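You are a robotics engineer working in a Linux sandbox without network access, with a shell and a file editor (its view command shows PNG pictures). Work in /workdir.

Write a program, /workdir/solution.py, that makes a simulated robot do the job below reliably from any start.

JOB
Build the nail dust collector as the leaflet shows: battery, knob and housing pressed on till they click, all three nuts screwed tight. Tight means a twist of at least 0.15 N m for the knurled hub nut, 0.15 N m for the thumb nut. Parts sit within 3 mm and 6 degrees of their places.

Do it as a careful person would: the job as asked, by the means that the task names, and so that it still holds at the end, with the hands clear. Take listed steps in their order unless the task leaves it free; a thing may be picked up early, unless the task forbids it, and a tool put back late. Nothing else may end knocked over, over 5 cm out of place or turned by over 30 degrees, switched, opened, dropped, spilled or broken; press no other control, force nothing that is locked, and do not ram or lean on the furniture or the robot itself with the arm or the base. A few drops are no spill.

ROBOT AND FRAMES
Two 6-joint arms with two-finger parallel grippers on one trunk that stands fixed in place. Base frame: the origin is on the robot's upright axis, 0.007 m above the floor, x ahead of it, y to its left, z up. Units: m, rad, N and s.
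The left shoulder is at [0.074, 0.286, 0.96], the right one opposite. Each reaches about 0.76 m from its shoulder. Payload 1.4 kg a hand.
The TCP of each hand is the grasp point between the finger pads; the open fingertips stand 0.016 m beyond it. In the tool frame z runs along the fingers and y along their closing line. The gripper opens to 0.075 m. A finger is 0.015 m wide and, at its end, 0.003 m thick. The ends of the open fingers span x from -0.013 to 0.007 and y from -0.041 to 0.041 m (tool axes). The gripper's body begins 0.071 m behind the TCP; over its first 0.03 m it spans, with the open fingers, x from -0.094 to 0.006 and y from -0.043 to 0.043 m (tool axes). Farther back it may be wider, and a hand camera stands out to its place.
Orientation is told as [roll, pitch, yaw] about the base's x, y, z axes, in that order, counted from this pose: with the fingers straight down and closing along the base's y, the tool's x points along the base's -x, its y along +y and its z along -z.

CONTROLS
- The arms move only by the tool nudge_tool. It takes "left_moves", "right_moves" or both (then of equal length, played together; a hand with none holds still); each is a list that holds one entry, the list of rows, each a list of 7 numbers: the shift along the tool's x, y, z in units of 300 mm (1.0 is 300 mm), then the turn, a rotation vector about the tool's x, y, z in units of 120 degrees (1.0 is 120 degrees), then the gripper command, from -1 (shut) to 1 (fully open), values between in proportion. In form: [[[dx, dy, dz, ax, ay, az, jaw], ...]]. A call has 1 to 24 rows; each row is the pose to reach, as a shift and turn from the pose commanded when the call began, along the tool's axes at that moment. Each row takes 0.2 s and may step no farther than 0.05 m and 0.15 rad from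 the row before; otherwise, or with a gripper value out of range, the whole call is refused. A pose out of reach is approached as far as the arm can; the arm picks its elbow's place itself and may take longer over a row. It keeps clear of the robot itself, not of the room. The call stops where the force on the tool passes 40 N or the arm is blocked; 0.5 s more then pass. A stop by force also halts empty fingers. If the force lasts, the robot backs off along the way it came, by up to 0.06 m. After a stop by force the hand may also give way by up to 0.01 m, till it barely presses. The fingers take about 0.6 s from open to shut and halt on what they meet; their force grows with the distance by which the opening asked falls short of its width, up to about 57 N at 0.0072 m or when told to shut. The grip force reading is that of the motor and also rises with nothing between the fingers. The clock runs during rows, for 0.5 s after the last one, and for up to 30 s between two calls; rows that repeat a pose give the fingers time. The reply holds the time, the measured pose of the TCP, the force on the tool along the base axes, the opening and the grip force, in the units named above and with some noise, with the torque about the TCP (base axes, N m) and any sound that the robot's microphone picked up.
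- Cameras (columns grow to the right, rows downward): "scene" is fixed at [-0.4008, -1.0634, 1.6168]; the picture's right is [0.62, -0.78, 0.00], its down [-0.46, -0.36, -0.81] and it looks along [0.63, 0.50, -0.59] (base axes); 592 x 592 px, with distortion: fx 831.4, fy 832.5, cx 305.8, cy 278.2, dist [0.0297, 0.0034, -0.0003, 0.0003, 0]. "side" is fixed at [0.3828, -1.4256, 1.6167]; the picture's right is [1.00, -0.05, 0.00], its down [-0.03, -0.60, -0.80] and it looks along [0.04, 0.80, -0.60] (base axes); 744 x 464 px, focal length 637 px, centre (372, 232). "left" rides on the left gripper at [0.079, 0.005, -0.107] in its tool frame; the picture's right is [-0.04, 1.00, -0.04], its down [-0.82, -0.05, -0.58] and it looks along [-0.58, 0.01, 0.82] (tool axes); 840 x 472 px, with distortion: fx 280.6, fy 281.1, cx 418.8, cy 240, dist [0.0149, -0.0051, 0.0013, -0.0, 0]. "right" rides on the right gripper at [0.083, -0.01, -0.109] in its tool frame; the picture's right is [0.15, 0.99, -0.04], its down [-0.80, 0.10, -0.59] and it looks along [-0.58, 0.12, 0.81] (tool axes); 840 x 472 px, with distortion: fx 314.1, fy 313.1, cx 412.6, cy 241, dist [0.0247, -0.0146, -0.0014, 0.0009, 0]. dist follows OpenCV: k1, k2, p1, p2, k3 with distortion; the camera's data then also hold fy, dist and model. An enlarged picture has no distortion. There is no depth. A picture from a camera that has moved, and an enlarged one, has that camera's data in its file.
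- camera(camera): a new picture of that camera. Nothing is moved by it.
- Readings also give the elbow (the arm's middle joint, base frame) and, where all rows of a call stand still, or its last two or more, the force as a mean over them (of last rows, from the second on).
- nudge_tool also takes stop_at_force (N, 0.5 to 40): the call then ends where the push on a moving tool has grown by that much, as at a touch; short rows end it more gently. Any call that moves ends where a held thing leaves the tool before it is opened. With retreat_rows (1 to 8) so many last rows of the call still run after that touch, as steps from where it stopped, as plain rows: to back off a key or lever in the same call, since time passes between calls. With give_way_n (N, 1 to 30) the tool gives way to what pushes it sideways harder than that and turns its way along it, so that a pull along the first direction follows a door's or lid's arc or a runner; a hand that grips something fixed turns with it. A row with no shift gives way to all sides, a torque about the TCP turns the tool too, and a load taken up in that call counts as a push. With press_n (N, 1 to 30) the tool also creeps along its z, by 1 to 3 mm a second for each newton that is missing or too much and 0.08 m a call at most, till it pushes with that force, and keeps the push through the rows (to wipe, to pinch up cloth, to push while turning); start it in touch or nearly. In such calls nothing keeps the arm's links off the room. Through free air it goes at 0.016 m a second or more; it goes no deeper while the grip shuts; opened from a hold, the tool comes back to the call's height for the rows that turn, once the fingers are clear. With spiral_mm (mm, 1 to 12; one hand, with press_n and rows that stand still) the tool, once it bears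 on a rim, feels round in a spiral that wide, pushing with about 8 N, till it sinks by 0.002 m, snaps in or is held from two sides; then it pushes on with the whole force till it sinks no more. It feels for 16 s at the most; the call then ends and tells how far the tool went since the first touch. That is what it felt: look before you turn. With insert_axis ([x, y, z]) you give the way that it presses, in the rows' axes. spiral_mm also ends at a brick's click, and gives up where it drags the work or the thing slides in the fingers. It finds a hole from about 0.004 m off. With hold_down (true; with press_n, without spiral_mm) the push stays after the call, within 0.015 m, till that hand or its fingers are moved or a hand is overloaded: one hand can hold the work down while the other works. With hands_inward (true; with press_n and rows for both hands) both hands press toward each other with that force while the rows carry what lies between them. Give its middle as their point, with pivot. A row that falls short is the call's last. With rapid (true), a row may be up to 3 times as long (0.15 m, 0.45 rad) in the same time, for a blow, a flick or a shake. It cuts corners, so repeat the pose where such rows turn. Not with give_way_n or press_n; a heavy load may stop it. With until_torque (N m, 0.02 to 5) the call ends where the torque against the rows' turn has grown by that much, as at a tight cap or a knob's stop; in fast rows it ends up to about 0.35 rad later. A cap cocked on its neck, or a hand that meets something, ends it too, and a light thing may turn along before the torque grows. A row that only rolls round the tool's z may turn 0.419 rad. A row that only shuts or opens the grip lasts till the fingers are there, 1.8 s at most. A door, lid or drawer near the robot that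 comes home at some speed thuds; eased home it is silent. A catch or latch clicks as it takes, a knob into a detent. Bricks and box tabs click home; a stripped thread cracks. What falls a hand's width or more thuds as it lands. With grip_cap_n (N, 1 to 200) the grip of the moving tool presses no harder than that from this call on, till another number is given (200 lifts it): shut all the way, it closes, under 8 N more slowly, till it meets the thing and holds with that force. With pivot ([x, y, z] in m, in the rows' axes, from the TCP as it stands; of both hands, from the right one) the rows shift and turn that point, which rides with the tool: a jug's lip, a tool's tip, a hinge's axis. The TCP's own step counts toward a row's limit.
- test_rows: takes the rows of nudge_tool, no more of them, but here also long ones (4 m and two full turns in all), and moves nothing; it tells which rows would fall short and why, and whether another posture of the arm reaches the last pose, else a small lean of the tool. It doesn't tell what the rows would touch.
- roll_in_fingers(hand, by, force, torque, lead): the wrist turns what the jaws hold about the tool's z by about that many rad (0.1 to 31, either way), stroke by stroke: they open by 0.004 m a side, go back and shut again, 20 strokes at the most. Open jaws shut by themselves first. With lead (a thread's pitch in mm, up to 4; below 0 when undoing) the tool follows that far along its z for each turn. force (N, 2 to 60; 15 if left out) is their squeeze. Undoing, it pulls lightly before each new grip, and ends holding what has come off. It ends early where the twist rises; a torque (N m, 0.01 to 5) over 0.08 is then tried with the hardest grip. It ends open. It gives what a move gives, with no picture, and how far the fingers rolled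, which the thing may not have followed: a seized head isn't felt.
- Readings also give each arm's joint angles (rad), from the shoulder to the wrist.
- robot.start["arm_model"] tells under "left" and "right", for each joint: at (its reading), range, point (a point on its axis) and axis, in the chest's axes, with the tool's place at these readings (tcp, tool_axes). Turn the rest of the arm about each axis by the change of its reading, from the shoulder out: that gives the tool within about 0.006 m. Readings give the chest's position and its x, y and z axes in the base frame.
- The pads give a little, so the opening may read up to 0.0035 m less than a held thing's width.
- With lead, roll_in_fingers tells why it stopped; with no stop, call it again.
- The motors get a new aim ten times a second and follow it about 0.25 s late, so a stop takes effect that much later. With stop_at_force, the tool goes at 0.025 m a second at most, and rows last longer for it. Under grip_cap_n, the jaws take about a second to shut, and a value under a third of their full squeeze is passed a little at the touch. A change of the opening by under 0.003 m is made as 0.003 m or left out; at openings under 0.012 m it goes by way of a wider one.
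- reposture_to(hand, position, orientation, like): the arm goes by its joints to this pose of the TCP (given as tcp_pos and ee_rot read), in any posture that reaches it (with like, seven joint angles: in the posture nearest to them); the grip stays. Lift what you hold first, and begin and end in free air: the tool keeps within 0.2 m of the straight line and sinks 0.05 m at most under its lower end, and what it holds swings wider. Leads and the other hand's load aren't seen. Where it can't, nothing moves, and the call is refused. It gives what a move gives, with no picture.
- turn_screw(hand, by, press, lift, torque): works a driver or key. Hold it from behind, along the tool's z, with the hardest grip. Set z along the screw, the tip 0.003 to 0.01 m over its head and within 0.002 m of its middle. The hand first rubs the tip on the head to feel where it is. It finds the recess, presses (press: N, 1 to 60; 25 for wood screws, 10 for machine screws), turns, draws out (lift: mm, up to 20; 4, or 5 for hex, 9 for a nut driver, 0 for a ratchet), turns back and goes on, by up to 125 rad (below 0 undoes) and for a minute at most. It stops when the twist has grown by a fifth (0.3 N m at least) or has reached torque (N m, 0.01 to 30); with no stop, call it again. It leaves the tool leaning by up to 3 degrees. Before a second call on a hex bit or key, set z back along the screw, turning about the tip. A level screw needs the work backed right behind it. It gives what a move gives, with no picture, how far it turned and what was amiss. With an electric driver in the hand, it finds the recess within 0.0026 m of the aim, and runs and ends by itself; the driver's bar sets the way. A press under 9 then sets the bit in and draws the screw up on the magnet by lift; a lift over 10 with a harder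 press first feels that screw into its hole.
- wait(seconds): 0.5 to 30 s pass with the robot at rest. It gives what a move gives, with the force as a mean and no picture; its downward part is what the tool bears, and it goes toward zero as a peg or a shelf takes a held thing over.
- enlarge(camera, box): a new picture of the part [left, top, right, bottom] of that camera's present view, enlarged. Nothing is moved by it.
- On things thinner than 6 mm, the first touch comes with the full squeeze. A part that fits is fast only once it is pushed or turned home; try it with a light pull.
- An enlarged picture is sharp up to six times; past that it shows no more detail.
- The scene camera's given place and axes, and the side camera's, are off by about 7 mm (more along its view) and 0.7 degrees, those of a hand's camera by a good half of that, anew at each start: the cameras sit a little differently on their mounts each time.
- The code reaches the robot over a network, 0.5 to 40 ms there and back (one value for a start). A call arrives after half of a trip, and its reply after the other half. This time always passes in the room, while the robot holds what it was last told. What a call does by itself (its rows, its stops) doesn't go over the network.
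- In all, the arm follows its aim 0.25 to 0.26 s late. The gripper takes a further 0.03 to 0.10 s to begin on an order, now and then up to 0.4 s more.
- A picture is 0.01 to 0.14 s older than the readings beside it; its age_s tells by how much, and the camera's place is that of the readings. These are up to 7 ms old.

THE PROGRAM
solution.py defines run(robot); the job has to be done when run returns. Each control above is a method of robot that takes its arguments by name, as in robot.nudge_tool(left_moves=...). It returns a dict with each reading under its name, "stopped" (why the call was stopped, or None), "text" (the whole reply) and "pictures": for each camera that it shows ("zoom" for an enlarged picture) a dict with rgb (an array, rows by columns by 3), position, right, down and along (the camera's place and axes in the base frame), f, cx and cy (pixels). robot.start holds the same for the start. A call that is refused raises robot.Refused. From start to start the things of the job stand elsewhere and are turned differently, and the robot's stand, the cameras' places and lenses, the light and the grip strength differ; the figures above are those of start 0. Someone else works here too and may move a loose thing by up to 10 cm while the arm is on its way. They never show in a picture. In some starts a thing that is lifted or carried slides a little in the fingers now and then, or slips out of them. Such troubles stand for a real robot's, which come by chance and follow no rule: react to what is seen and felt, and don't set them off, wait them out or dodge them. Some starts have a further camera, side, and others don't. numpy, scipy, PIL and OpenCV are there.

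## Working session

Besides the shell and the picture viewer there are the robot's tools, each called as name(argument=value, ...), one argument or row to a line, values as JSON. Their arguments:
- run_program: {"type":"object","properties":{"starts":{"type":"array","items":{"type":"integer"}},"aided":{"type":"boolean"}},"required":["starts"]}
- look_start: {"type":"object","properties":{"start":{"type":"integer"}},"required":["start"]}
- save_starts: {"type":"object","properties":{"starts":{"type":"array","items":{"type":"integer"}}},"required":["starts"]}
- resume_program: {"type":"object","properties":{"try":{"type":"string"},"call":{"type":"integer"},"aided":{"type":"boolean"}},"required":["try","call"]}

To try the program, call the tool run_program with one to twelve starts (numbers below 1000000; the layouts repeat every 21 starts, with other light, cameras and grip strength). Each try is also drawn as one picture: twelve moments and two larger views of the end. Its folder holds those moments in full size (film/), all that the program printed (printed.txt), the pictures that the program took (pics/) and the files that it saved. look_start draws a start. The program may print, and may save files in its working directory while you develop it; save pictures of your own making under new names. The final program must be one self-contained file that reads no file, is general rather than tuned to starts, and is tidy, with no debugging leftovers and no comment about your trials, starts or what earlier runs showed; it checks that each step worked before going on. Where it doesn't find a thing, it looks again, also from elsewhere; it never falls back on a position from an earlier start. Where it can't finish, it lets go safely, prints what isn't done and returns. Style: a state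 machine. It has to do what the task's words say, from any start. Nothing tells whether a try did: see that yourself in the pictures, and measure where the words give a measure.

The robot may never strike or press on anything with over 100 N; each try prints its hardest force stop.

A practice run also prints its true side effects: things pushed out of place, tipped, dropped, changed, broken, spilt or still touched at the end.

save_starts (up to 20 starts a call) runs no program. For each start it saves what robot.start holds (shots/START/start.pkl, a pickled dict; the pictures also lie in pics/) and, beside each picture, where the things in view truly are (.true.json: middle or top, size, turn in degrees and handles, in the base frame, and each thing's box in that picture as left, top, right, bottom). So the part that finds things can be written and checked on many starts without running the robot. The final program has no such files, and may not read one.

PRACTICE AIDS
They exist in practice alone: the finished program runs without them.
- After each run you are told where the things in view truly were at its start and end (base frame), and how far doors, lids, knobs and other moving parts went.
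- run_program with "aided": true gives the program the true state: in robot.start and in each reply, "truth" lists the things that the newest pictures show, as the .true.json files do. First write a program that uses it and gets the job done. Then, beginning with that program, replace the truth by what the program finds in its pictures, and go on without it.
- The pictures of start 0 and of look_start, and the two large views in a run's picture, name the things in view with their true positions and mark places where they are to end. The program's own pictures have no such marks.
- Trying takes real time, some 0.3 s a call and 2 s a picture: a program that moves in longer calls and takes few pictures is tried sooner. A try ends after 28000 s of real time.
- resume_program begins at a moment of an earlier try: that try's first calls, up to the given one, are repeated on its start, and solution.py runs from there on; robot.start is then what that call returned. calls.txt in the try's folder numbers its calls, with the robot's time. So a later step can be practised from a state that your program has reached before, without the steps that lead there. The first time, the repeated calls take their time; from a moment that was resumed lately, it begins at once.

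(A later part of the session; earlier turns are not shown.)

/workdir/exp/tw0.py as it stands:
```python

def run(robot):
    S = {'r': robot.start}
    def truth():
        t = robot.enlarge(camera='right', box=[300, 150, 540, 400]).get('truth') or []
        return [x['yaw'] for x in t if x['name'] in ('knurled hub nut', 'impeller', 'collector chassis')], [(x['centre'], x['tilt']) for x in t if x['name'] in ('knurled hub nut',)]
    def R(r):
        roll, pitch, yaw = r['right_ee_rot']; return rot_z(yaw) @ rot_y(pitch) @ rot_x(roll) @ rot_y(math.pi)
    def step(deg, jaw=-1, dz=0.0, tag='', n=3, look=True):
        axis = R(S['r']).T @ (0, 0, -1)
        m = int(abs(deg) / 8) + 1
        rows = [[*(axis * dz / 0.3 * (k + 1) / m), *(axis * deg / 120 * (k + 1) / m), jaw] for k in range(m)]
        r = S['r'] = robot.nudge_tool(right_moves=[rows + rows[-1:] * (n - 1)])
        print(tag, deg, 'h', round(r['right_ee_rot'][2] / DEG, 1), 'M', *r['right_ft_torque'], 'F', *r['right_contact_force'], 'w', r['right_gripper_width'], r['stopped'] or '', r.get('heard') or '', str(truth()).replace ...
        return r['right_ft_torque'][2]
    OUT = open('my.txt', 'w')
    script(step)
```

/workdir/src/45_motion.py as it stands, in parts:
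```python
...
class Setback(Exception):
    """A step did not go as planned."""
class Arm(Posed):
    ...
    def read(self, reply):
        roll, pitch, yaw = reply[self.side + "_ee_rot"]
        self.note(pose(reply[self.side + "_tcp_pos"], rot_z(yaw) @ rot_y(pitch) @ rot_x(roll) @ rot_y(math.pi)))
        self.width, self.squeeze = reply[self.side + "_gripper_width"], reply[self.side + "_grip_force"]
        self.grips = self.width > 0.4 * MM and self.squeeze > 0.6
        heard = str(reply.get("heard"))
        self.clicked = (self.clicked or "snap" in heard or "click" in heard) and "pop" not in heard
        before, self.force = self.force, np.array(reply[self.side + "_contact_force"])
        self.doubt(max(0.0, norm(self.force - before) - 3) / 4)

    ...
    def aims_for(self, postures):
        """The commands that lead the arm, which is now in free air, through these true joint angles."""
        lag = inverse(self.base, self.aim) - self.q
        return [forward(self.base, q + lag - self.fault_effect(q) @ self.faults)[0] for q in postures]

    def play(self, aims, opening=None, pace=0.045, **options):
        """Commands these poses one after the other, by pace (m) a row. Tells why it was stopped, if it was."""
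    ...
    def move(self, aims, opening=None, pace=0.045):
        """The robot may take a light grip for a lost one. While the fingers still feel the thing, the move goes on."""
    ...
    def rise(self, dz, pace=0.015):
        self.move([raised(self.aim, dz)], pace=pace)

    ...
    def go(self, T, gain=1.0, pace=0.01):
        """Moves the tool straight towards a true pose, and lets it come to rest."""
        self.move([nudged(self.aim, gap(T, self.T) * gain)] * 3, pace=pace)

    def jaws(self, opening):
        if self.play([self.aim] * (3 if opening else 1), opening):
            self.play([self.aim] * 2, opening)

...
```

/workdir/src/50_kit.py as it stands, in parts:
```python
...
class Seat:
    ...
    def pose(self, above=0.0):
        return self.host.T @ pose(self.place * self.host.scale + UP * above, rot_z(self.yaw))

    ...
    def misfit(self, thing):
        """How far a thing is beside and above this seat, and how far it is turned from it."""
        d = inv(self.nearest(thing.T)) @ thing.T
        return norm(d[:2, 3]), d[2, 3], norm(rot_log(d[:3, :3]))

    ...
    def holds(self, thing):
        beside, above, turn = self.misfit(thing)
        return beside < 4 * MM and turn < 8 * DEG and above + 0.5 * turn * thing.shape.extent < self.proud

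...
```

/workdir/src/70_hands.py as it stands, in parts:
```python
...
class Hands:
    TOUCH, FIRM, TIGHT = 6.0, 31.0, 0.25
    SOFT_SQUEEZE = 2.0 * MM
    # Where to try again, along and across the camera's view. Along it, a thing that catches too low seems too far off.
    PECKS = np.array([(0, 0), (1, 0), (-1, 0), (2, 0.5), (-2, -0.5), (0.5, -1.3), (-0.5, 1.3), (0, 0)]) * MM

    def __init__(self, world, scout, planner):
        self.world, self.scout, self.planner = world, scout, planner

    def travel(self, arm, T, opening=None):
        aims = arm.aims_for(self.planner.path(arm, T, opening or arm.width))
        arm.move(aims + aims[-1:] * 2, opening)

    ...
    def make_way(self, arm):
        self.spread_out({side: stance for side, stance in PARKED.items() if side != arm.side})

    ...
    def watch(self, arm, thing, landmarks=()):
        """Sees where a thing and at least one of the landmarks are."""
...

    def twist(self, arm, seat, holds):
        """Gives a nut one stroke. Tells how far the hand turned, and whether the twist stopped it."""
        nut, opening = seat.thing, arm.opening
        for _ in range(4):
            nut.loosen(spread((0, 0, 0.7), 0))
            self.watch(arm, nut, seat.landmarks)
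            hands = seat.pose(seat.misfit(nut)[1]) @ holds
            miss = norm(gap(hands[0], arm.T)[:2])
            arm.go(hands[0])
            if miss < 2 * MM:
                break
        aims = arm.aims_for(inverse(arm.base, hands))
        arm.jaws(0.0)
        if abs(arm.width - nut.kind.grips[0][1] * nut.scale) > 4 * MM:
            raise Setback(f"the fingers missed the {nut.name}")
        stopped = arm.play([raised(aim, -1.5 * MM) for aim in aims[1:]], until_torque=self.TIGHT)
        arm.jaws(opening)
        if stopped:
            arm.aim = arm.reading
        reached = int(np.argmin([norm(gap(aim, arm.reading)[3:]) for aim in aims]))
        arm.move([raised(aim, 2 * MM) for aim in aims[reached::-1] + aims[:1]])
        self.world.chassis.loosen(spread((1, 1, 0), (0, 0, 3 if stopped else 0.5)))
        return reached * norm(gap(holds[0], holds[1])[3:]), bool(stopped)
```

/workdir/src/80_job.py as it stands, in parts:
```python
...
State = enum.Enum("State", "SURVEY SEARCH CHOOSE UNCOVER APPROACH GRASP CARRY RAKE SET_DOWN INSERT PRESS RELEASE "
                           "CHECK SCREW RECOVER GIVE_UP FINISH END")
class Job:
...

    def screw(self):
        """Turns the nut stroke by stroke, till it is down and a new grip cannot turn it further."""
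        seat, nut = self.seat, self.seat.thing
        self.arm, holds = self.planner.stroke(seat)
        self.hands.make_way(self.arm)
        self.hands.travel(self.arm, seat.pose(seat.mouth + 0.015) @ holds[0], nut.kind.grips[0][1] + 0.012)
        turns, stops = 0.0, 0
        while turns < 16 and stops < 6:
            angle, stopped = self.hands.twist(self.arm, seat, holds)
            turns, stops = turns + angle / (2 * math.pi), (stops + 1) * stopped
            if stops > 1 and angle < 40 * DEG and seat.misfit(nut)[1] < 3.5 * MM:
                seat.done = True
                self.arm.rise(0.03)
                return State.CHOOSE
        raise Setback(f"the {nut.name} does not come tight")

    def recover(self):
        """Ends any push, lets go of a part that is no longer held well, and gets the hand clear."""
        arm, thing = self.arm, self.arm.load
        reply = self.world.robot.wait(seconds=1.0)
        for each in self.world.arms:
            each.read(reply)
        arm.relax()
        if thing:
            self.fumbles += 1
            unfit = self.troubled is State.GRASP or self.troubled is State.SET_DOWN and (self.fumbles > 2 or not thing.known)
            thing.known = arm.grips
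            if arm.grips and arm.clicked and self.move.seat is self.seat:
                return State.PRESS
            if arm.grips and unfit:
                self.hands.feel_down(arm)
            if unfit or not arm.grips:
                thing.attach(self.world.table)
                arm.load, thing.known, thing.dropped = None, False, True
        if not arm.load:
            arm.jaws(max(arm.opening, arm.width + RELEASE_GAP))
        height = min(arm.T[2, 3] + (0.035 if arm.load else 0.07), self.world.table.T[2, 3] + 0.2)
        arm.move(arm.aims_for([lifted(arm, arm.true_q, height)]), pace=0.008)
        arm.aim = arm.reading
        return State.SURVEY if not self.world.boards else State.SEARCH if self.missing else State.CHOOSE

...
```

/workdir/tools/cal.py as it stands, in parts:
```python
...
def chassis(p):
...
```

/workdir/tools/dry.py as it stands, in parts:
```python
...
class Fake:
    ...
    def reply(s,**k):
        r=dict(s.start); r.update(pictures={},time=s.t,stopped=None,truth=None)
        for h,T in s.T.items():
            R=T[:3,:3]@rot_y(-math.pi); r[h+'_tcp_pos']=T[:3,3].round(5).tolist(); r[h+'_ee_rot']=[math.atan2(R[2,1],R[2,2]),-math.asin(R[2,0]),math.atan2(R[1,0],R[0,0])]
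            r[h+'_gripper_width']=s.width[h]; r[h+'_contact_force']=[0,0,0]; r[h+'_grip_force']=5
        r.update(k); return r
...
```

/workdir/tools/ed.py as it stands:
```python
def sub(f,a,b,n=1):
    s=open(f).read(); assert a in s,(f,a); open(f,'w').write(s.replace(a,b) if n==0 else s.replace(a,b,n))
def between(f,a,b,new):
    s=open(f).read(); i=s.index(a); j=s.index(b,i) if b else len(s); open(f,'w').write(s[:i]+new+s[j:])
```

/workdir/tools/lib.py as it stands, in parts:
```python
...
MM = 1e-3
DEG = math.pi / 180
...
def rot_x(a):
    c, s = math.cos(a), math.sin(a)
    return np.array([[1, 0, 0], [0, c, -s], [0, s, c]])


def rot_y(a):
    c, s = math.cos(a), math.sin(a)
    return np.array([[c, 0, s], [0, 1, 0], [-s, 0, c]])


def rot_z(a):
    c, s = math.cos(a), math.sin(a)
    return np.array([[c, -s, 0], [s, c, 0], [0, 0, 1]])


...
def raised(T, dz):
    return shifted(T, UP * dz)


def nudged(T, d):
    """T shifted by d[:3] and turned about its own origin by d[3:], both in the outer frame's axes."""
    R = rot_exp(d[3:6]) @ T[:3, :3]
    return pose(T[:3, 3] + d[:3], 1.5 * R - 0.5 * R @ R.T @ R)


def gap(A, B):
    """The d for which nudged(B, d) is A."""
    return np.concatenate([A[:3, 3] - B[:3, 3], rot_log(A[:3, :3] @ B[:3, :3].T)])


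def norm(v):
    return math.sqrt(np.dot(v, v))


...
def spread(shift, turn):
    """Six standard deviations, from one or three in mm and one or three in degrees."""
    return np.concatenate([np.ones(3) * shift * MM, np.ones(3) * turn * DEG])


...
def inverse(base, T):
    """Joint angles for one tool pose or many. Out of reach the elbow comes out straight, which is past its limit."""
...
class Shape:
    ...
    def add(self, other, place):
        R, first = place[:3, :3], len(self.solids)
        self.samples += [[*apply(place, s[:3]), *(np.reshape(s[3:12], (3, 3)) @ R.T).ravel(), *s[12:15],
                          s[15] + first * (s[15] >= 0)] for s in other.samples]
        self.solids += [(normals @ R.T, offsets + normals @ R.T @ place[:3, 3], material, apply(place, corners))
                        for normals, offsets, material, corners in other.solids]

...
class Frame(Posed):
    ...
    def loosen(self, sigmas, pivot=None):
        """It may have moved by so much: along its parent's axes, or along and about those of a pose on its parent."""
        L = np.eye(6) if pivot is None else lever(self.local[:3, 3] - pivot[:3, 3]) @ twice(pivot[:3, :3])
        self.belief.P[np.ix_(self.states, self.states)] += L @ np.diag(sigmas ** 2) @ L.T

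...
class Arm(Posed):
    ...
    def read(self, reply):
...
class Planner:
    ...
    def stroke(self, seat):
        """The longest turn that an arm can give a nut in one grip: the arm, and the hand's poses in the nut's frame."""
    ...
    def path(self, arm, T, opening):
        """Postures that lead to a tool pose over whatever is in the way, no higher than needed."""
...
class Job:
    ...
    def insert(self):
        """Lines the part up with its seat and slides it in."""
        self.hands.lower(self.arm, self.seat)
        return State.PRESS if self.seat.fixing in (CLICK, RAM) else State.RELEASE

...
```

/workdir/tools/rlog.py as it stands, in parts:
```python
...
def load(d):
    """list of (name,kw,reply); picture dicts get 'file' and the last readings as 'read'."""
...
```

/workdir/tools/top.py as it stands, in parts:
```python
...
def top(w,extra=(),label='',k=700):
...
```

```bash
cd /workdir && cat src/22_hand.py; grep -n "def hold" -A8 src/*.py; grep -n "NUT" src/25_parts.py src/50_kit.py; sed -i 's/rows\[-1:\] \* (n - 1)\])/rows[-1:] * (n - 1)], pivot=[float(x) for x in PINCH])/' exp/tw0.py
cat > exp/tw1.py <<'E'
def script(step):
    step(0, -0.1, tag='open')
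    step(-20, -0.1, tag='back')
    step(0, tag='shut')
    step(0, dz=0.003, tag='press')
    n = 0
    for k in range(28):
        n += 4
        if step(4) > 0.36: break
    step(0, dz=-0.003, tag='unpress')
    step(0, -0.1, tag='open')
    step(0, tag='shut')
    for k in range(24): step(-4, tag='undo')
E
./b exp/tw0.py exp/tw1.py
```

```text
# ---------------------------------------------------------------- the hand, in mm in the tool frame

# Sections of a finger: z, front x, back x, and its inner and outer face counted from the opening.
FINGER = [(16.2, 6.3, -2.6, 0.6, 1.9), (14.7, 7.0, -5.5, 0.0, 2.8), (-10.5, 6.5, -27.7, 0.6, 7.6),
          (-16.5, 6.9, -33.0, 1.1, 9.5), (-47.2, 6.9, -66.0, 3.5, 22.4), (-53.6, 8.3, -87.7, 2.7, 23.7)]
PINCH = np.array([0.0, 0.0, 10 * MM])
FULL_OPENING = 0.075


@functools.lru_cache(maxsize=None)
def hand_shape(opening, body=True, tips=True, fine=False):
    s = Shape(1.0, creases=False)
    for k in (-1, 1):
        rings = [[(x, k * (opening / 2 + y), z) for x, y in ((f, i), (f, o), (b, i + 0.6 * (o - i)), (b, i))]
                 for z, f, b, i, o in FINGER[0 if tips else 3:]]
        for j, (low, high) in enumerate(zip(rings[1:], rings)):
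            s.spacing = (1.2 if j else 0.25) if fine else 12
            s.prism(low, high, BLACK, edges="z" if j else "zt")
    if body:
        s.spacing = 30
        s.box((-94, 8), (-62, 62), (-101, -60), BLACK)
        s.box((-78, -10), (-34, 34), (-200, -101), BLACK)
        s.box((-10, 80), (-8, 8), (-125, -100), BLACK, edges="x")
        s.box((-16, 16), (-20, 20), (-16, 16), BLACK, place=pose((81, 0, -108), rot_y(-35 * DEG)))
    return s.done()
src/50_kit.py:141:    def holds(self, thing):
src/50_kit.py-142-        beside, above, turn = self.misfit(thing)
src/50_kit.py-143-        return beside < 4 * MM and turn < 8 * DEG and above + 0.5 * turn * thing.shape.extent < self.proud
src/50_kit.py-144-
src/50_kit.py-145-    def take(self, thing, home):
src/50_kit.py-146-        """Enters that a thing is in this seat, and whether it is all the way down."""
src/50_kit.py-147-        thing.attach(self.host)
src/50_kit.py-148-        thing.loosen(spread((0, 0, 3 * home), 0))
src/50_kit.py-149-        thing.pin(inv(self.host.T) @ self.nearest(thing.T), spread((0.3, 0.3, 0.4 if home else 1e3), 0.4))
--
src/60_plan.py:26:def hold(point, yaw, tilt):
src/60_plan.py-27-    """The hand's pose for a grip. However it is tilted, the fingertips reach equally far down."""
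src/60_plan.py-28-    R = hand_axes(yaw, tilt)
src/60_plan.py-29-    return pose(point - UP * (np.min(TIPS @ R[2]) + TIPS[0, 2]) - R @ PINCH, R)
src/60_plan.py-30-
src/60_plan.py-31-
src/60_plan.py-32-def upright_holds(thing):
src/60_plan.py-33-    """Poses of the hand in a thing's frame, each with the width between the fingers."""
src/60_plan.py-34-    return [(hold(point * thing.scale, yaw, tilt), width * thing.scale)
src/50_kit.py:45:HUB_NUT = Kind("hub nut", ring_shape(10.9, 12.15, BRASS), BRASS, ROUND, [((0, 0, 9.5), 22, [0])], 1, True)
src/50_kit.py:50:THUMB_NUT = Kind("thumb nut", ring_shape(11.45, 13.1, BLACK), BLACK, ROUND, [((0, 0, 9.5), 23, [0])], 2, True)
src/50_kit.py:52:KIT = [IMPELLER, GRILLE, FILTER, MOTOR, CHASSIS, LEAFLET, HOUSING, BATTERY, KNOB, HUB_NUT, DAMPER, THUMB_NUT]
src/50_kit.py:165:            Seat(HUB_NUT, [motor, impeller, chassis], (0, 0, 36), 11, THREAD),
src/50_kit.py:170:            *[Seat(THUMB_NUT, [housing, grille, chassis], (0, y, 76.8), 11.9, THREAD) for y in span(STUD_Y)]]
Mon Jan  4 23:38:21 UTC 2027
```

resume_program(
  try="028_start300",
  call=581,
  aided=true,
)

```text
start 300: the program ran to its end; ended at 706 s after 72 calls; force stops 0; side effects: dust hub nut is still touched; picture: runs/032_start300/film.png
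truly, at the start (base frame, m): collector chassis middle [0.532, -0.125, 0.77], turned -98.0 degrees; fan damper middle [0.38, 0.163, 0.755], turned 85.0 degrees; fan damper middle [0.384, -0.053, 0.755], turned -6.0 degrees; fan damper middle [0.374, 0.051, 0.755], turned -103.0 degrees; fan damper middle [0.521, 0.157, 0.762], turned 175.0 degrees; fan motor middle [0.525, 0.05, 0.779], turned -22.0 degrees; impeller middle [0.639, 0.056, 0.766], turned -129.0 degrees; pleated filter middle [0.59, -0.342, 0.769], turned 145.0 degrees; top grille middle [0.534, -0.486, 0.766], turned 111.0 degrees; battery pack middle [0.373, -0.342, 0.773], turned 171.0 degrees; speed knob middle [0.401, -0.121, 0.757], turned -21.0 degrees; knurled hub nut middle [0.405, -0.585, 0.755], turned 179.0 degrees; fan housing middle [0.684, 0.187, 0.799], turned -161.0 degrees; thumb nut middle [0.455, -0.37, 0.763], turned -72.0 degrees; thumb nut middle [0.428, -0.204, 0.756], turned -178.0 degrees; filter board middle [0.512, -0.393, 0.753], turned -94.0 degrees
truly, at the end (base frame, m): collector chassis middle [0.539, -0.123, 0.77], turned -97.0 degrees; fan damper middle [0.575, -0.138, 0.766], turned 14.0 degrees; fan damper middle [0.509, -0.055, 0.766], turned 16.0 degrees; fan damper middle [0.5, -0.129, 0.766], turned -135.0 degrees; fan damper middle [0.584, -0.064, 0.766], turned 100.0 degrees; fan motor middle [0.54, -0.097, 0.795], turned -7.0 degrees; impeller middle [0.54, -0.097, 0.799], turned -174.0 degrees; pleated filter middle [0.59, -0.342, 0.769], turned 145.0 degrees; top grille middle [0.534, -0.486, 0.766], turned 111.0 degrees; battery pack middle [0.555, -0.188, 0.787], turned 83.0 degrees; speed knob middle [0.498, -0.181, 0.789], turned -24.0 degrees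; knurled hub nut middle [0.539, -0.097, 0.812], turned -154.0 degrees; fan housing middle [0.684, 0.187, 0.799], turned -161.0 degrees; thumb nut middle [0.455, -0.37, 0.763], turned -72.0 degrees; thumb nut middle [0.428, -0.204, 0.756], turned -178.0 degrees; fan board middle [0.563, 0.141, 0.753], turned -98.0 degrees
```

```bash
cd /workdir && cat runs/032_start300/my.txt
```

```text
open 0 h 89.9 M 0.0 -0.01 -0.01 F -3.3 -0.2 0.6 w 0.0338   ([-98 -175 -167.0] [([0.536 -0.099 0.81] 0)])
back -20 h 109.8 M -0.03 0.0 0.04 F 3.0 1.6 0.2 w 0.0338   ([-98 -175 -167.0] [([0.536 -0.099 0.81] 0)])
shut 0 h 109.8 M 0.01 -0.02 0.02 F -3.8 -0.4 0.3 w 0.0186   ([-98 -175 -167.0] [([0.536 -0.099 0.81] 0)])
press 0 h 109.9 M 0.0 -0.07 0.01 F -3.0 -1.0 3.0 w 0.0186   ([-98 -175 -167.0] [([0.536 -0.099 0.81] 0)])
 4 h 107.4 M -0.02 0.16 0.22 F 3.1 0.8 5.1 w 0.0186   ([-98 -176 -170.0] [([0.536 -0.099 0.81] 0)])
 4 h 103.7 M -0.04 0.01 0.25 F 0.8 0.3 4.4 w 0.0186   ([-98 -176 -173.0] [([0.536 -0.099 0.81] 0)])
 4 h 100.3 M 0.01 -0.17 0.34 F 1.6 1.1 4.6 w 0.0186   ([-98 -176 -177.0] [([0.536 -0.099 0.81] 0)])
 4 h 96.4 M 0.04 0.0 0.36 F 3.9 0.6 6.3 w 0.019   ([-98 -176 180.0] [([0.536 -0.099 0.81] 0)])
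 4 h 92.7 M 0.01 -0.09 0.41 F 1.9 -0.8 4.9 w 0.019   ([-98 -176 177.0] [([0.536 -0.099 0.81] 0)])
unpress 0 h 92.4 M -0.01 0.02 0.32 F -2.8 -1.6 -0.5 w 0.019   ([-98 -176 177.0] [([0.536 -0.099 0.81] 0)])
open 0 h 90.3 M 0.02 0.04 0.01 F 2.9 0.3 0.6 w 0.0338   ([-98 -176 177.0] [([0.536 -0.099 0.81] 0)])
shut 0 h 90.3 M 0.0 0.0 -0.01 F -0.9 -0.2 -0.6 w 0.019   ([-98 -176 177.0] [([0.536 -0.099 0.81] 0)])
undo -4 h 93.0 M 0.03 -0.04 -0.09 F -3.8 -1.2 -0.1 w 0.019   ([-98 -175 178.0] [([0.536 -0.099 0.81] 0)])
undo -4 h 97.2 M -0.05 -0.11 -0.01 F -0.3 0.7 0.9 w 0.0186   ([-98 -175 178.0] [([0.536 -0.099 0.81] 0)])
undo -4 h 101.5 M 0.02 -0.01 -0.01 F -4.2 -1.7 0.1 w 0.0182   ([-98 -175 178.0] [([0.537 -0.099 0.811] 1)])
undo -4 h 104.9 M -0.06 -0.02 -0.13 F 5.4 2.6 1.4 w 0.0179   ([-98 -175 178.0] [([0.537 -0.099 0.811] 1)])
undo -4 h 107.4 M -0.11 -0.04 -0.35 F -3.5 -0.1 0.4 w 0.0179   ([-98 -175 178.0] [([0.537 -0.099 0.811] 1)])
undo -4 h 111.4 M -0.02 0.02 -0.37 F -1.5 -0.1 0.0 w 0.0179   ([-98 -175 -178.0] [([0.536 -0.099 0.811] 1)])
undo -4 h 114.6 M 0.09 -0.5 -0.2 F -4.4 -0.8 2.1 w 0.0179   ([-98 -175 -175.0] [([0.537 -0.099 0.81] 0)])
undo -4 h 120.1 M -0.12 0.12 -0.28 F 2.1 0.7 1.5 w 0.0179   ([-97 -174 -170.0] [([0.541 -0.097 0.811] 1)])
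undo -4 h 123.9 M -0.23 0.25 -0.34 F 5.0 2.0 5.1 w 0.0182   ([-97 -174 -167.0] [([0.541 -0.097 0.811] 1)])
undo -4 h 124.1 M -0.19 0.22 -0.32 F 4.3 2.0 4.7 w 0.0182   ([-97 -174 -167.0] [([0.541 -0.097 0.811] 1)])
undo -4 h 128.6 M -0.16 0.2 -0.19 F 4.2 1.3 5.2 w 0.0182   ([-97 -174 -163.0] [([0.541 -0.097 0.812] 2)])
undo -4 h 128.7 M -0.19 0.18 -0.16 F 4.2 1.0 6.0 w 0.0182   ([-97 -174 -162.0] [([0.541 -0.097 0.812] 2)])
undo -4 h 133.4 M -0.2 0.21 -0.12 F 4.5 1.1 6.2 w 0.0182   ([-97 -174 -158.0] [([0.54 -0.098 0.813] 3)])
undo -4 h 133.4 M -0.17 0.18 -0.14 F 5.0 1.8 6.3 w 0.0182   ([-97 -174 -158.0] [([0.54 -0.098 0.813] 3)])
undo -4 h 136.2 M -0.2 0.29 -0.2 F 5.6 3.0 7.2 w 0.0182   ([-97 -174 -155.0] [([0.54 -0.098 0.813] 3)])
undo -4 h 136.2 M -0.18 0.26 -0.22 F 6.0 1.3 7.3 w 0.0182   ([-97 -174 -155.0] [([0.54 -0.098 0.813] 3)])
undo -4 h 136.2 M -0.06 0.07 -0.19 F -0.5 -1.0 2.9 w 0.0182   ([-97 -174 -155.0] [([0.54 -0.098 0.813] 3)])
undo -4 h 136.3 M -0.14 0.2 -0.18 F 2.0 -0.3 4.6 w 0.0182   ([-97 -174 -155.0] [([0.54 -0.098 0.813] 3)])
undo -4 h 136.4 M -0.06 0.1 -0.21 F -2.1 -0.9 4.1 w 0.0182   ([-97 -174 -155.0] [([0.54 -0.097 0.813] 3)])
undo -4 h 136.6 M -0.06 0.04 -0.26 F -2.3 -1.2 2.9 w 0.0182   ([-97 -174 -155.0] [([0.539 -0.097 0.813] 3)])
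undo -4 h 136.6 M -0.07 0.09 -0.19 F 1.3 -0.5 4.3 w 0.0182   ([-97 -174 -155.0] [([0.539 -0.097 0.813] 3)])
undo -4 h 136.9 M 0.07 0.04 -0.25 F -0.8 -1.4 3.3 w 0.0182   ([-97 -174 -154.0] [([0.539 -0.097 0.812] 3)])
undo -4 h 136.8 M 0.01 0.01 -0.22 F -1.1 -1.7 2.3 w 0.0182   ([-97 -174 -154.0] [([0.539 -0.097 0.812] 3)])
undo -4 h 137.0 M -0.06 0.2 -0.22 F 7.6 -0.5 5.2 w 0.0182   ([-97 -174 -154.0] [([0.539 -0.097 0.812] 3)])
```

```bash
cd /workdir && python - <<'E'
import re
s=open('exp/tw0.py').read()
s=s.replace("'M', *r['right_ft_torque'],","'T6 %.2f' % (R(r)[:, 2] @ r['right_ft_torque'] / R(r)[2, 2]), 'z', r['right_tcp_pos'][2], 'M', *r['right_ft_torque'],")
s=s.replace("return r['right_ft_torque'][2]","return min(r['right_ft_torque'][2], R(r)[:, 2] @ r['right_ft_torque'] / R(r)[2, 2])")
s=s.replace("""return [x['yaw'] for x in t if x['name'] in ('knurled hub nut', 'impeller', 'collector chassis')], [(x['centre'], x['tilt']) for x in t if x['name'] in ('knurled hub nut',)]""","""p = np.array(S['r']['right_tcp_pos']); n = min([x for x in t if 'nut' in x['name']], key=lambda x: norm(x['centre'] - p))
        b = [x['yaw'] for x in t if x['name'] == ('impeller' if 'hub' in n['name'] else 'fan housing')]
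        return 'rel', [(n['yaw'] - y + 180) % 360 - 180 for y in b], b, n['tilt']""")
open('exp/tw0.py','w').write(s)
E
cat > exp/tw1.py <<'E'
def script(step):
    step(0, -0.1, tag='open')
    step(-20, -0.1, tag='back')
    for k in range(3): step(0, -0.3, dz=0.003, tag='down')
    step(0, tag='shut')
    for k in range(18):
        if step(4) > 0.33: break
    step(0, -0.1, tag='open')
    step(0, -0.1, dz=-0.010, tag='up')
    step(-45, -0.1, tag='back')
    step(0, tag='shut')
    step(0, dz=0.006, tag='press')
    for k in range(16):
        if step(4) > 1.0: break
    step(0, -0.1, dz=-0.008, tag='open')
E
./b exp/tw0.py exp/tw1.py; python - <<'E'
import sys,glob; sys.path.insert(0,'/workdir/tools')
import rlog; from lib import *
for d in sorted(glob.glob('/workdir/runs/02[568]*')):
    L=rlog.load(d); out=''; free=[];f6=[]; tilts=set()
    for i,(n,kw,r) in enumerate(L):
        if 'until_torque' in kw and 'until_torque' not in L[i+1][1]:
            s='left' if 'left_moves' in kw else 'right'
            ro,pi,ya=r[s+'_ee_rot']; z=(rot_z(ya)@rot_y(pi)@rot_x(ro)@rot_y(math.pi))[:,2]
            out+='S' if r['stopped'] else '.'
            if r['stopped']: tilts.add(s[0]+str(int(math.acos(-z[2])/DEG/5)*5))
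            else: free.append(r[s+'_ft_torque'][2]); f6.append(z@r[s+'_ft_torque']/z[2])
    print(d[-3:],out,'Mz %.2f+-%.2f max %.2f T6 %.2f+-%.2f max %.2f'%(np.mean(free),np.std(free),max(free),np.mean(f6),np.std(f6),max(f6)) if free else '',*tilts)
E
```

```text
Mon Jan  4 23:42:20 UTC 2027
232 ........SS........SS.............SS Mz 0.03+-0.03 max 0.09 T6 0.00+-0.11 max 0.36 r45 r0 r5 r40
233 .........SS.........SS.............SS Mz 0.03+-0.02 max 0.08 T6 0.01+-0.06 max 0.12 r30 r0 r35
235 ........SS........SS.............SS Mz 0.04+-0.03 max 0.10 T6 0.15+-0.15 max 0.55 r30 r0 r5
239 ..........SS..........SS..........SS Mz 0.05+-0.05 max 0.28 T6 0.05+-0.06 max 0.29 r0
240 .................SS.........................SS.............SS Mz 0.04+-0.03 max 0.09 T6 -0.03+-0.10 max 0.29 r45 r40 r10 r35
242 ..........SS................SS..........SS Mz 0.04+-0.02 max 0.08 T6 0.07+-0.10 max 0.40 r40 r0 r5
244 ...........SS...........SS...................SS Mz 0.04+-0.04 max 0.10 T6 0.01+-0.09 max 0.15 r0 r40 r35
245 ................SS..........SS.............................SS Mz 0.04+-0.03 max 0.11 T6 -0.00+-0.10 max 0.20 r40 r5 r35
248 ...........SS.........SS...................SS Mz 0.03+-0.03 max 0.08 T6 -0.03+-0.11 max 0.24 r0 r40 r10
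249 ..............SS.......................SS...........SS Mz 0.04+-0.03 max 0.18 T6 0.08+-0.11 max 0.35 r40 r0 r15 r35
250 ..........SS..........SS...............SS Mz 0.03+-0.02 max 0.09 T6 0.02+-0.09 max 0.24 r0 r40
251 .............SS...........SS.......................SS Mz 0.04+-0.03 max 0.12 T6 -0.02+-0.10 max 0.17 r0 r10 r35
231 ..........SS..........SS...............SS Mz 0.05+-0.03 max 0.09 T6 0.10+-0.08 max 0.28 r30 r5
234 .........SS.........SS...............SS Mz 0.04+-0.02 max 0.10 T6 0.05+-0.07 max 0.32 r40 r0 r5
236 .............SS.................SS........SS Mz 0.05+-0.03 max 0.20 T6 0.02+-0.08 max 0.17 r40 r5 r20 r35
237 ............SS..................SS........SS Mz 0.04+-0.02 max 0.08 T6 -0.03+-0.11 max 0.16 r40 r5 r20
238 ...........SS...........SS.................SS Mz 0.05+-0.02 max 0.09 T6 0.06+-0.09 max 0.32 r25 r0
241 ...........SS.................SS...........SS Mz 0.04+-0.03 max 0.09 T6 0.07+-0.07 max 0.26 r30 r0 r35
243 .........SS.........SS..............SS Mz 0.03+-0.03 max 0.08 T6 -0.01+-0.08 max 0.08 r30 r0 r35
246 ...........SS.................SS........SS Mz 0.04+-0.03 max 0.10 T6 0.14+-0.15 max 0.50 l5 l15 l20 l40
247 ...........SS...........SS................SS Mz 0.04+-0.03 max 0.10 T6 0.05+-0.09 max 0.28 r25 r0
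252  
273 ..........SS..........SS...............SS Mz 0.04+-0.02 max 0.09 T6 0.02+-0.05 max 0.12 r0 r5 r15
294 ..........SS..........SS...............SS Mz 0.04+-0.02 max 0.08 T6 0.03+-0.05 max 0.11 r0 r5 r20 r15
300 ............SS........SS..................SS Mz 0.05+-0.02 max 0.12 T6 -0.02+-0.11 max 0.17 r40 r5 r20
301 ...........SS...........SS.................SS Mz 0.04+-0.02 max 0.08 T6 0.04+-0.07 max 0.21 r25 r0
302 ..........SS..........SS..........SS Mz 0.05+-0.03 max 0.19 T6 0.05+-0.04 max 0.19 r0
303 .................SS..........SS..............................SS Mz 0.04+-0.02 max 0.09 T6 -0.02+-0.09 max 0.20 r30 r40 r5 r35
304 ...........SS...................SS...........SS Mz 0.03+-0.03 max 0.08 T6 0.02+-0.07 max 0.11 r25 r0
305 ..........SS..................SS..........SS Mz 0.03+-0.03 max 0.08 T6 0.06+-0.08 max 0.27 r30 r0 r5
306 .........SS.........SS...............SS Mz 0.03+-0.02 max 0.09 T6 -0.03+-0.10 max 0.12 r30 r0
307 ...........SS...........SS...................SS Mz 0.04+-0.03 max 0.10 T6 -0.01+-0.11 max 0.12 r0 r40
308 ................SS..........SS.............................SS Mz 0.04+-0.03 max 0.09 T6 0.05+-0.09 max 0.27 r40 r5 r35
309 ............SS..................SS........SS Mz 0.05+-0.07 max 0.47 T6 0.02+-0.11 max 0.46 l5 l35 l20 l40
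310 ...........SS...........SS................SS Mz 0.04+-0.03 max 0.13 T6 0.04+-0.09 max 0.41 r0 r35
311 ...........SS.........SS..................SS Mz 0.04+-0.03 max 0.10 T6 0.05+-0.10 max 0.34 r0 r40 r10
```

resume_program(
  try="028_start300",
  call=581,
  aided=true,
)

```text
start 300: the program ran to its end; ended at 723 s after 92 calls; force stops 0; side effects: none; picture: runs/033_start300/film.png
truly, at the start (base frame, m): collector chassis middle [0.532, -0.125, 0.77], turned -98.0 degrees; fan damper middle [0.38, 0.163, 0.755], turned 85.0 degrees; fan damper middle [0.384, -0.053, 0.755], turned -6.0 degrees; fan damper middle [0.374, 0.051, 0.755], turned -103.0 degrees; fan damper middle [0.521, 0.157, 0.762], turned 175.0 degrees; fan motor middle [0.525, 0.05, 0.779], turned -22.0 degrees; impeller middle [0.639, 0.056, 0.766], turned -129.0 degrees; pleated filter middle [0.59, -0.342, 0.769], turned 145.0 degrees; top grille middle [0.534, -0.486, 0.766], turned 111.0 degrees; battery pack middle [0.373, -0.342, 0.773], turned 171.0 degrees; speed knob middle [0.401, -0.121, 0.757], turned -21.0 degrees; knurled hub nut middle [0.405, -0.585, 0.755], turned 179.0 degrees; fan housing middle [0.684, 0.187, 0.799], turned -161.0 degrees; thumb nut middle [0.455, -0.37, 0.763], turned -72.0 degrees; thumb nut middle [0.428, -0.204, 0.756], turned -178.0 degrees; filter board middle [0.512, -0.393, 0.753], turned -94.0 degrees
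truly, at the end (base frame, m): collector chassis middle [0.533, -0.125, 0.77], turned -98.0 degrees; fan damper middle [0.568, -0.141, 0.766], turned 13.0 degrees; fan damper middle [0.505, -0.056, 0.766], turned 14.0 degrees; fan damper middle [0.494, -0.13, 0.766], turned -136.0 degrees; fan damper middle [0.579, -0.067, 0.766], turned 99.0 degrees; fan motor middle [0.536, -0.099, 0.793], turned -9.0 degrees; impeller middle [0.537, -0.099, 0.796], turned -177.0 degrees; pleated filter middle [0.59, -0.342, 0.769], turned 145.0 degrees; top grille middle [0.534, -0.486, 0.766], turned 111.0 degrees; battery pack middle [0.547, -0.191, 0.787], turned 82.0 degrees; speed knob middle [0.49, -0.183, 0.789], turned -25.0 degrees; knurled hub nut middle [0.536, -0.099, 0.81], turned 112.0 degrees; fan housing middle [0.684, 0.187, 0.799], turned -161.0 degrees; thumb nut middle [0.455, -0.37, 0.763], turned -72.0 degrees; thumb nut middle [0.428, -0.204, 0.756], turned -178.0 degrees; fan board middle [0.563, 0.141, 0.753], turned -98.0 degrees
```

```bash
cd /workdir && cat runs/033_start300/my.txt
```

```text
open 0 h 89.9 T6 -0.01 z 0.8245 M 0.0 -0.01 -0.01 F -3.3 -0.2 0.6 w 0.0338   ('rel' [8.0] [-175.0] 0)
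back -20 h 109.8 T6 0.04 z 0.8222 M -0.03 0.0 0.04 F 3.0 1.6 0.2 w 0.0338   ('rel' [8.0] [-175.0] 0)
down 0 h 110.0 T6 -0.02 z 0.8225 M -0.02 0.07 0.01 F 3.5 1.7 3.4 w 0.0258   ('rel' [7.0] [-175.0] 0)
down 0 h 110.0 T6 -0.01 z 0.8218 M -0.06 0.02 0.01 F 2.6 0.1 6.8 w 0.0258   ('rel' [7.0] [-175.0] 0)
down 0 h 110.0 T6 -0.02 z 0.8212 M -0.12 0.12 0.04 F 3.4 -0.1 9.5 w 0.0258   ('rel' [7.0] [-175.0] 0)
shut 0 h 110.1 T6 -0.04 z 0.8215 M -0.07 0.21 0.04 F 2.3 0.1 10.0 w 0.0186   ('rel' [8.0] [-176.0] 0)
 4 h 107.4 T6 0.13 z 0.8216 M -0.06 0.2 0.21 F 3.1 0.2 9.6 w 0.0186   ('rel' [6.0] [-176.0] 0)
 4 h 103.2 T6 0.30 z 0.8216 M 0.05 -0.08 0.27 F 0.8 -0.4 8.4 w 0.0186   ('rel' [1.0] [-176.0] 0)
 4 h 98.8 T6 0.10 z 0.8214 M -0.05 0.05 0.12 F 2.0 0.3 10.8 w 0.0186   ('rel' [-3.0] [-176.0] 0)
 4 h 94.8 T6 0.06 z 0.8215 M -0.03 0.12 0.11 F 1.9 -0.1 9.9 w 0.0186   ('rel' [-7.0] [-176.0] 0)
 4 h 90.9 T6 0.18 z 0.8215 M -0.04 -0.04 0.16 F 0.9 0.1 10.3 w 0.0186   ('rel' [-11.0] [-176.0] 0)
 4 h 86.9 T6 0.04 z 0.8215 M 0.05 0.26 0.14 F 1.9 0.1 10.5 w 0.0186   ('rel' [-15.0] [-176.0] 0)
 4 h 83.0 T6 0.05 z 0.8214 M 0.03 0.29 0.17 F 1.7 0.3 10.7 w 0.0186   ('rel' [-19.0] [-176.0] 0)
 4 h 79.5 T6 0.17 z 0.8214 M 0.01 -0.04 0.15 F 1.9 -0.2 11.1 w 0.0186   ('rel' [-23.0] [-176.0] 0)
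 4 h 75.3 T6 0.06 z 0.8214 M 0.09 0.2 0.15 F 0.5 -1.2 9.6 w 0.0186   ('rel' [-27.0] [-176.0] 0)
 4 h 71.2 T6 0.20 z 0.8214 M 0.01 -0.09 0.17 F -0.2 -0.6 11.6 w 0.0186   ('rel' [-31.0] [-176.0] 0)
 4 h 67.7 T6 0.25 z 0.8214 M -0.05 -0.1 0.21 F -0.3 -0.2 11.6 w 0.0186   ('rel' [-34.0] [-176.0] 0)
 4 h 63.6 T6 0.21 z 0.8214 M 0.03 -0.05 0.2 F -1.6 -0.4 7.5 w 0.0186   ('rel' [-38.0] [-176.0] 0)
 4 h 59.6 T6 0.23 z 0.8215 M 0.01 -0.04 0.22 F 0.3 -0.7 10.4 w 0.0186   ('rel' [-41.0] [-177.0] 0)
 4 h 55.4 T6 0.16 z 0.8217 M 0.01 0.15 0.21 F 0.8 0.2 11.5 w 0.0186   ('rel' [-45.0] [-177.0] 0)
 4 h 51.8 T6 0.25 z 0.8218 M 0.01 0.09 0.28 F 1.1 0.4 8.9 w 0.0186   ('rel' [-49.0] [-177.0] 0)
 4 h 47.7 T6 0.20 z 0.8217 M 0.01 0.11 0.24 F 0.5 0.4 10.5 w 0.0186   ('rel' [-53.0] [-177.0] 0)
 4 h 44.1 T6 0.24 z 0.8219 M -0.01 0.1 0.27 F 0.6 -0.2 8.9 w 0.0186   ('rel' [-57.0] [-177.0] 0)
 4 h 39.9 T6 0.23 z 0.8215 M 0.08 0.03 0.26 F -0.4 -1.1 10.5 w 0.0186   ('rel' [-61.0] [-177.0] 0)
open 0 h 39.0 T6 0.01 z 0.8218 M 0.07 0.13 0.06 F -1.6 -1.4 6.5 w 0.0338   ('rel' [-61.0] [-177.0] 0)
up 0 h 38.6 T6 0.06 z 0.8262 M -0.01 0.02 0.06 F -2.1 -1.1 0.3 w 0.0338   ('rel' [-61.0] [-177.0] 0)
back -45 h 83.3 T6 0.02 z 0.8257 M 0.01 0.02 0.03 F -1.3 0.4 0.0 w 0.0338   ('rel' [-61.0] [-177.0] 0)
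shut 0 h 83.1 T6 0.01 z 0.8254 M 0.0 -0.04 -0.01 F -0.3 0.2 -0.1 w 0.019   ('rel' [-61.0] [-176.0] 0)
press 0 h 83.2 T6 0.04 z 0.8241 M -0.02 0.05 0.06 F 1.7 -0.7 9.0 w 0.019   ('rel' [-61.0] [-176.0] 0)
 4 h 81.6 T6 0.33 z 0.8242 M 0.05 0.07 0.36 F 2.2 -0.4 7.0 w 0.019   ('rel' [-61.0] [-176.0] 0)
 4 h 77.2 T6 0.25 z 0.8239 M 0.04 0.28 0.36 F 3.6 -0.5 9.7 w 0.0194   ('rel' [-61.0] [-176.0] 0)
 4 h 73.3 T6 0.25 z 0.8235 M 0.03 0.12 0.3 F 1.9 0.5 8.6 w 0.0194   ('rel' [-61.0] [-176.0] 0)
 4 h 68.3 T6 0.13 z 0.8233 M 0.06 0.13 0.19 F -0.1 -0.7 6.0 w 0.0194   ('rel' [-62.0] [-176.0] 0)
 4 h 64.0 T6 0.02 z 0.8235 M 0.09 0.3 0.14 F 1.8 0.4 7.6 w 0.019   ('rel' [-61.0] [-176.0] 0)
 4 h 59.4 T6 -0.01 z 0.8232 M 0.06 0.08 0.03 F -2.1 -1.5 4.1 w 0.0186   ('rel' [-61.0] [-176.0] 0)
 4 h 55.0 T6 -0.08 z 0.8234 M 0.07 0.19 0.0 F -0.3 -2.0 4.1 w 0.0182   ('rel' [-61.0] [-176.0] 0)
 4 h 52.2 T6 0.05 z 0.823 M 0.11 0.08 0.1 F -2.4 -0.9 5.4 w 0.0179   ('rel' [-61.0] [-176.0] 0)
 4 h 49.3 T6 0.25 z 0.8234 M 0.13 0.17 0.34 F 1.5 0.3 7.0 w 0.0179   ('rel' [-61.0] [-177.0] 0)
 4 h 46.5 T6 0.45 z 0.8233 M 0.09 0.08 0.5 F -1.9 -2.0 4.8 w 0.0182   ('rel' [-61.0] [-177.0] 0)
 4 h 42.8 T6 0.45 z 0.823 M 0.1 0.15 0.52 F -1.3 -1.4 5.7 w 0.0186   ('rel' [-61.0] [-177.0] 0)
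 4 h 38.6 T6 0.41 z 0.8231 M 0.08 0.19 0.48 F 2.0 0.9 4.1 w 0.019   ('rel' [-61.0] [-177.0] 0)
 4 h 34.2 T6 0.31 z 0.8228 M 0.12 0.2 0.4 F 2.0 0.3 7.5 w 0.0194   ('rel' [-62.0] [-177.0] 0)
 4 h 30.0 T6 0.25 z 0.823 M 0.21 0.2 0.37 F 1.5 0.3 5.5 w 0.0194   ('rel' [-64.0] [-177.0] 0)
 4 h 25.4 T6 0.22 z 0.823 M 0.17 0.22 0.32 F 1.7 -0.3 5.8 w 0.0194   ('rel' [-67.0] [-177.0] 0)
 4 h 21.6 T6 0.23 z 0.8229 M 0.16 0.11 0.31 F -1.3 -1.7 3.2 w 0.0194   ('rel' [-71.0] [-177.0] 0)
open 0 h 19.8 T6 -0.00 z 0.8254 M 0.0 0.01 0.0 F 2.5 0.4 0.1 w 0.0334   ('rel' [-71.0] [-177.0] 0)
```

```bash
cd /workdir && cp -r src src_v4 && python - <<'E'
import sys; sys.path.insert(0,'tools')
from ed import *
sub('src/45_motion.py','''        before, self.force = self.force, np.array(reply[self.side + "_contact_force"])
''','''        self.twist = reply[self.side + "_ft_torque"][2]
        before, self.force = self.force, np.array(reply[self.side + "_contact_force"])
''')
sub('src/70_hands.py','''    TOUCH, FIRM, TIGHT = 6.0, 31.0, 0.25
''','''    TOUCH, FIRM = 6.0, 31.0
    # Readings of a nut's twist (N m). The least is what the job asks for, with the wrist's own friction on top.
    TIGHT, RUN_DOWN, WELL_TIGHT = 0.21, 0.25, 0.36
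''')
s=open('src/70_hands.py').read()
s=s[:s.index('    def twist(self')]+'''    def tighten(self, arm, aims):
        """Turns on in small steps, till the twist is well over tight or has stayed over it. Tells whether it is."""
        surplus = 0.0
        for (A, B), share in itertools.product(zip(aims, aims[1:]), (0.5, 1.0)):
            arm.move([nudged(A, share * gap(B, A))] * 2)
            surplus = (surplus + arm.twist - self.TIGHT) * (arm.twist > self.TIGHT)
            if surplus > self.WELL_TIGHT - self.TIGHT:
                return True
        return False

    def turn(self, arm, seat, holds):
        """Gives a nut one stroke. Tells how far the hand turned with ease, and whether the nut was left tight."""
        nut, opening = seat.thing, arm.opening

        def reached():
            return int(np.argmin([norm(gap(aim, arm.reading)[3:]) for aim in aims]))

        for _ in range(4):
            nut.loosen(spread((0, 0, 0.7), 0))
            self.watch(arm, nut, seat.landmarks)
            hands = seat.pose(seat.misfit(nut)[1]) @ holds
            miss = norm(gap(hands[0], arm.T)[:2])
            arm.go(hands[0])
            if miss < 2 * MM:
                break
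        aims = [raised(aim, -1.5 * MM) for aim in arm.aims_for(inverse(arm.base, hands))]
        arm.jaws(0.0)
        if abs(arm.width - nut.kind.grips[0][1] * nut.scale) > 4 * MM:
            raise Setback(f"the fingers missed the {nut.name}")
        stopped = bool(arm.play(aims[1:], until_torque=self.RUN_DOWN))
        easy = reached()
        tight = stopped and self.tighten(arm, aims[easy:])
        arm.jaws(opening)
        if stopped:
            arm.aim = arm.reading
        arm.move([raised(aim, 3.5 * MM) for aim in aims[reached()::-1] + aims[:1]])
        self.world.chassis.loosen(spread((1, 1, 0), (0, 0, 3 if stopped else 0.5)))
        return easy * norm(gap(holds[0], holds[1])[3:]), tight
'''
open('src/70_hands.py','w').write(s)
between('src/80_job.py','    def screw(self):','    def recover(self):','''    def screw(self):
        """Turns the nut stroke by stroke, till it is down and tight in two grips running.

        A nut that draws its part down may slacken its fellow, which is therefore tried again."""
        seat, nut = self.seat, self.seat.thing
        self.arm, holds = self.planner.stroke(seat)
        self.hands.make_way(self.arm)
        self.hands.travel(self.arm, seat.pose(seat.mouth + 0.015) @ holds[0], nut.kind.grips[0][1] + 0.012)
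        turns, tight_grips = 0.0, 0
        while turns < 16 and tight_grips < 6:
            angle, tight = self.hands.turn(self.arm, seat, holds)
            turns, tight_grips = turns + max(0.1, angle / (2 * math.pi)), (tight_grips + 1) * tight
            if tight_grips > 1 and angle < 40 * DEG and seat.misfit(nut)[1] < 3.5 * MM:
                for fellow in self.seats:
                    fellow.done &= fellow.kind is not seat.kind or turns < 0.5
                seat.done = True
                self.arm.rise(0.03)
                return State.CHOOSE
        raise Setback(f"the {nut.name} does not come tight")

''')
E
cat tools/ed.py; grep -n "def screw" -A26 src/80_job.py; grep -n "ft_torque\|until_torque" tools/dry.py; sed -n 110,170p src/50_kit.py
```

```text
def sub(f,a,b,n=1):
    s=open(f).read(); assert a in s,(f,a); open(f,'w').write(s.replace(a,b) if n==0 else s.replace(a,b,n))
def between(f,a,b,new):
    s=open(f).read(); i=s.index(a); j=s.index(b,i) if b else len(s); open(f,'w').write(s[:i]+new+s[j:])
270:    def screw(self):
271-        """Turns the nut stroke by stroke, till it is down and tight in two grips running.
272-
273-        A nut that draws its part down may slacken its fellow, which is therefore tried again."""
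274-        seat, nut = self.seat, self.seat.thing
275-        self.arm, holds = self.planner.stroke(seat)
276-        self.hands.make_way(self.arm)
277-        self.hands.travel(self.arm, seat.pose(seat.mouth + 0.015) @ holds[0], nut.kind.grips[0][1] + 0.012)
278-        turns, tight_grips = 0.0, 0
279-        while turns < 16 and tight_grips < 6:
280-            angle, tight = self.hands.turn(self.arm, seat, holds)
281-            turns, tight_grips = turns + max(0.1, angle / (2 * math.pi)), (tight_grips + 1) * tight
282-            if tight_grips > 1 and angle < 40 * DEG and seat.misfit(nut)[1] < 3.5 * MM:
283-                for fellow in self.seats:
284-                    fellow.done &= fellow.kind is not seat.kind or turns < 0.5
285-                seat.done = True
286-                self.arm.rise(0.03)
287-                return State.CHOOSE
288-        raise Setback(f"the {nut.name} does not come tight")
289-
290-    def recover(self):
291-        """Ends any push, lets go of a part that is no longer held well, and gets the hand clear."""
292-        arm, thing = self.arm, self.arm.load
293-        reply = self.world.robot.wait(seconds=1.0)
294-        for each in self.world.arms:
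295-            each.read(reply)
296-        arm.relax()
30:        if 'until_torque' in kw:
class Seat:
    """Where a part goes on its host (mm), how far it slides in (mm), and how it is made fast."""

    def __init__(self, kind, landmarks, place, depth, fixing=None, turns=None, yaw=0.0):
        self.kind, self.landmarks, self.host, self.fixing = kind, landmarks, landmarks[0], fixing
        self.place, self.depth, self.turns, self.yaw = np.array(place) * MM, depth * MM, turns or kind.turns, yaw
        self.thing, self.done = None, False

    def pose(self, above=0.0):
        return self.host.T @ pose(self.place * self.host.scale + UP * above, rot_z(self.yaw))

    @property
    def mouth(self):
        return self.depth * self.host.scale

    def nearest(self, T, above=0.0):
        """The pose over this seat that is the least turned from T."""
        own = self.pose(above)
        yaw = heading((inv(own) @ T)[:3, 0])
        return own @ pose(R=rot_z(yaw if self.turns == ROUND else yaw - wrap(yaw, 2 * math.pi / self.turns)))

    def misfit(self, thing):
        """How far a thing is beside and above this seat, and how far it is turned from it."""
        d = inv(self.nearest(thing.T)) @ thing.T
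        return norm(d[:2, 3]), d[2, 3], norm(rot_log(d[:3, :3]))

    @property
    def proud(self):
        """How high a thing may seem to rest here. A nut rests on its thread."""
        return self.mouth - 1.5 * MM if self.fixing == THREAD else 4 * MM

    def holds(self, thing):
        beside, above, turn = self.misfit(thing)
        return beside < 4 * MM and turn < 8 * DEG and above + 0.5 * turn * thing.shape.extent < self.proud

    def take(self, thing, home):
        """Enters that a thing is in this seat, and whether it is all the way down."""
        thing.attach(self.host)
        thing.loosen(spread((0, 0, 3 * home), 0))
        thing.pin(inv(self.host.T) @ self.nearest(thing.T), spread((0.3, 0.3, 0.4 if home else 1e3), 0.4))
        thing.seat, self.thing = self, thing

    def vacate(self):
        self.thing.seat = None
        self.thing, self.done = None, False


def leaflet_steps(chassis, motor, impeller, housing, grille):
    """The housing clicks only under a push on its middle, so the grille serves as a bar across its rim."""
    posts = [(FAN_X + x, y, PLATE_TOP) for x in span(POST) for y in span(POST)]
    return [Seat(KNOB, [chassis], (*KNOB_SHAFT, 34), 10, CLICK),
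            Seat(BATTERY, [chassis], (*BAY, BAY_FLOOR), POD_TOP - BAY_FLOOR, CLICK),
            *[Seat(DAMPER, [chassis], post, 22) for post in posts],
            Seat(MOTOR, [chassis], (FAN_X, 0, 23), 11),
            Seat(IMPELLER, [motor, chassis], (0, 0, 18), 29, turns=ROUND),
            Seat(HUB_NUT, [motor, impeller, chassis], (0, 0, 36), 11, THREAD),
            Seat(HOUSING, [chassis], (FAN_X, 0, 13.3), 9),
            Seat(GRILLE, [housing, chassis], (0, 0, 72.8), 17, RAM, yaw=90 * DEG),
            Seat(FILTER, [housing, chassis], (0, 0, 62.7), 10),
            Seat(GRILLE, [housing, chassis], (0, 0, 72.8), 17),
            *[Seat(THUMB_NUT, [housing, grille, chassis], (0, y, 76.8), 11.9, THREAD) for y in span(STUD_Y)]]
```

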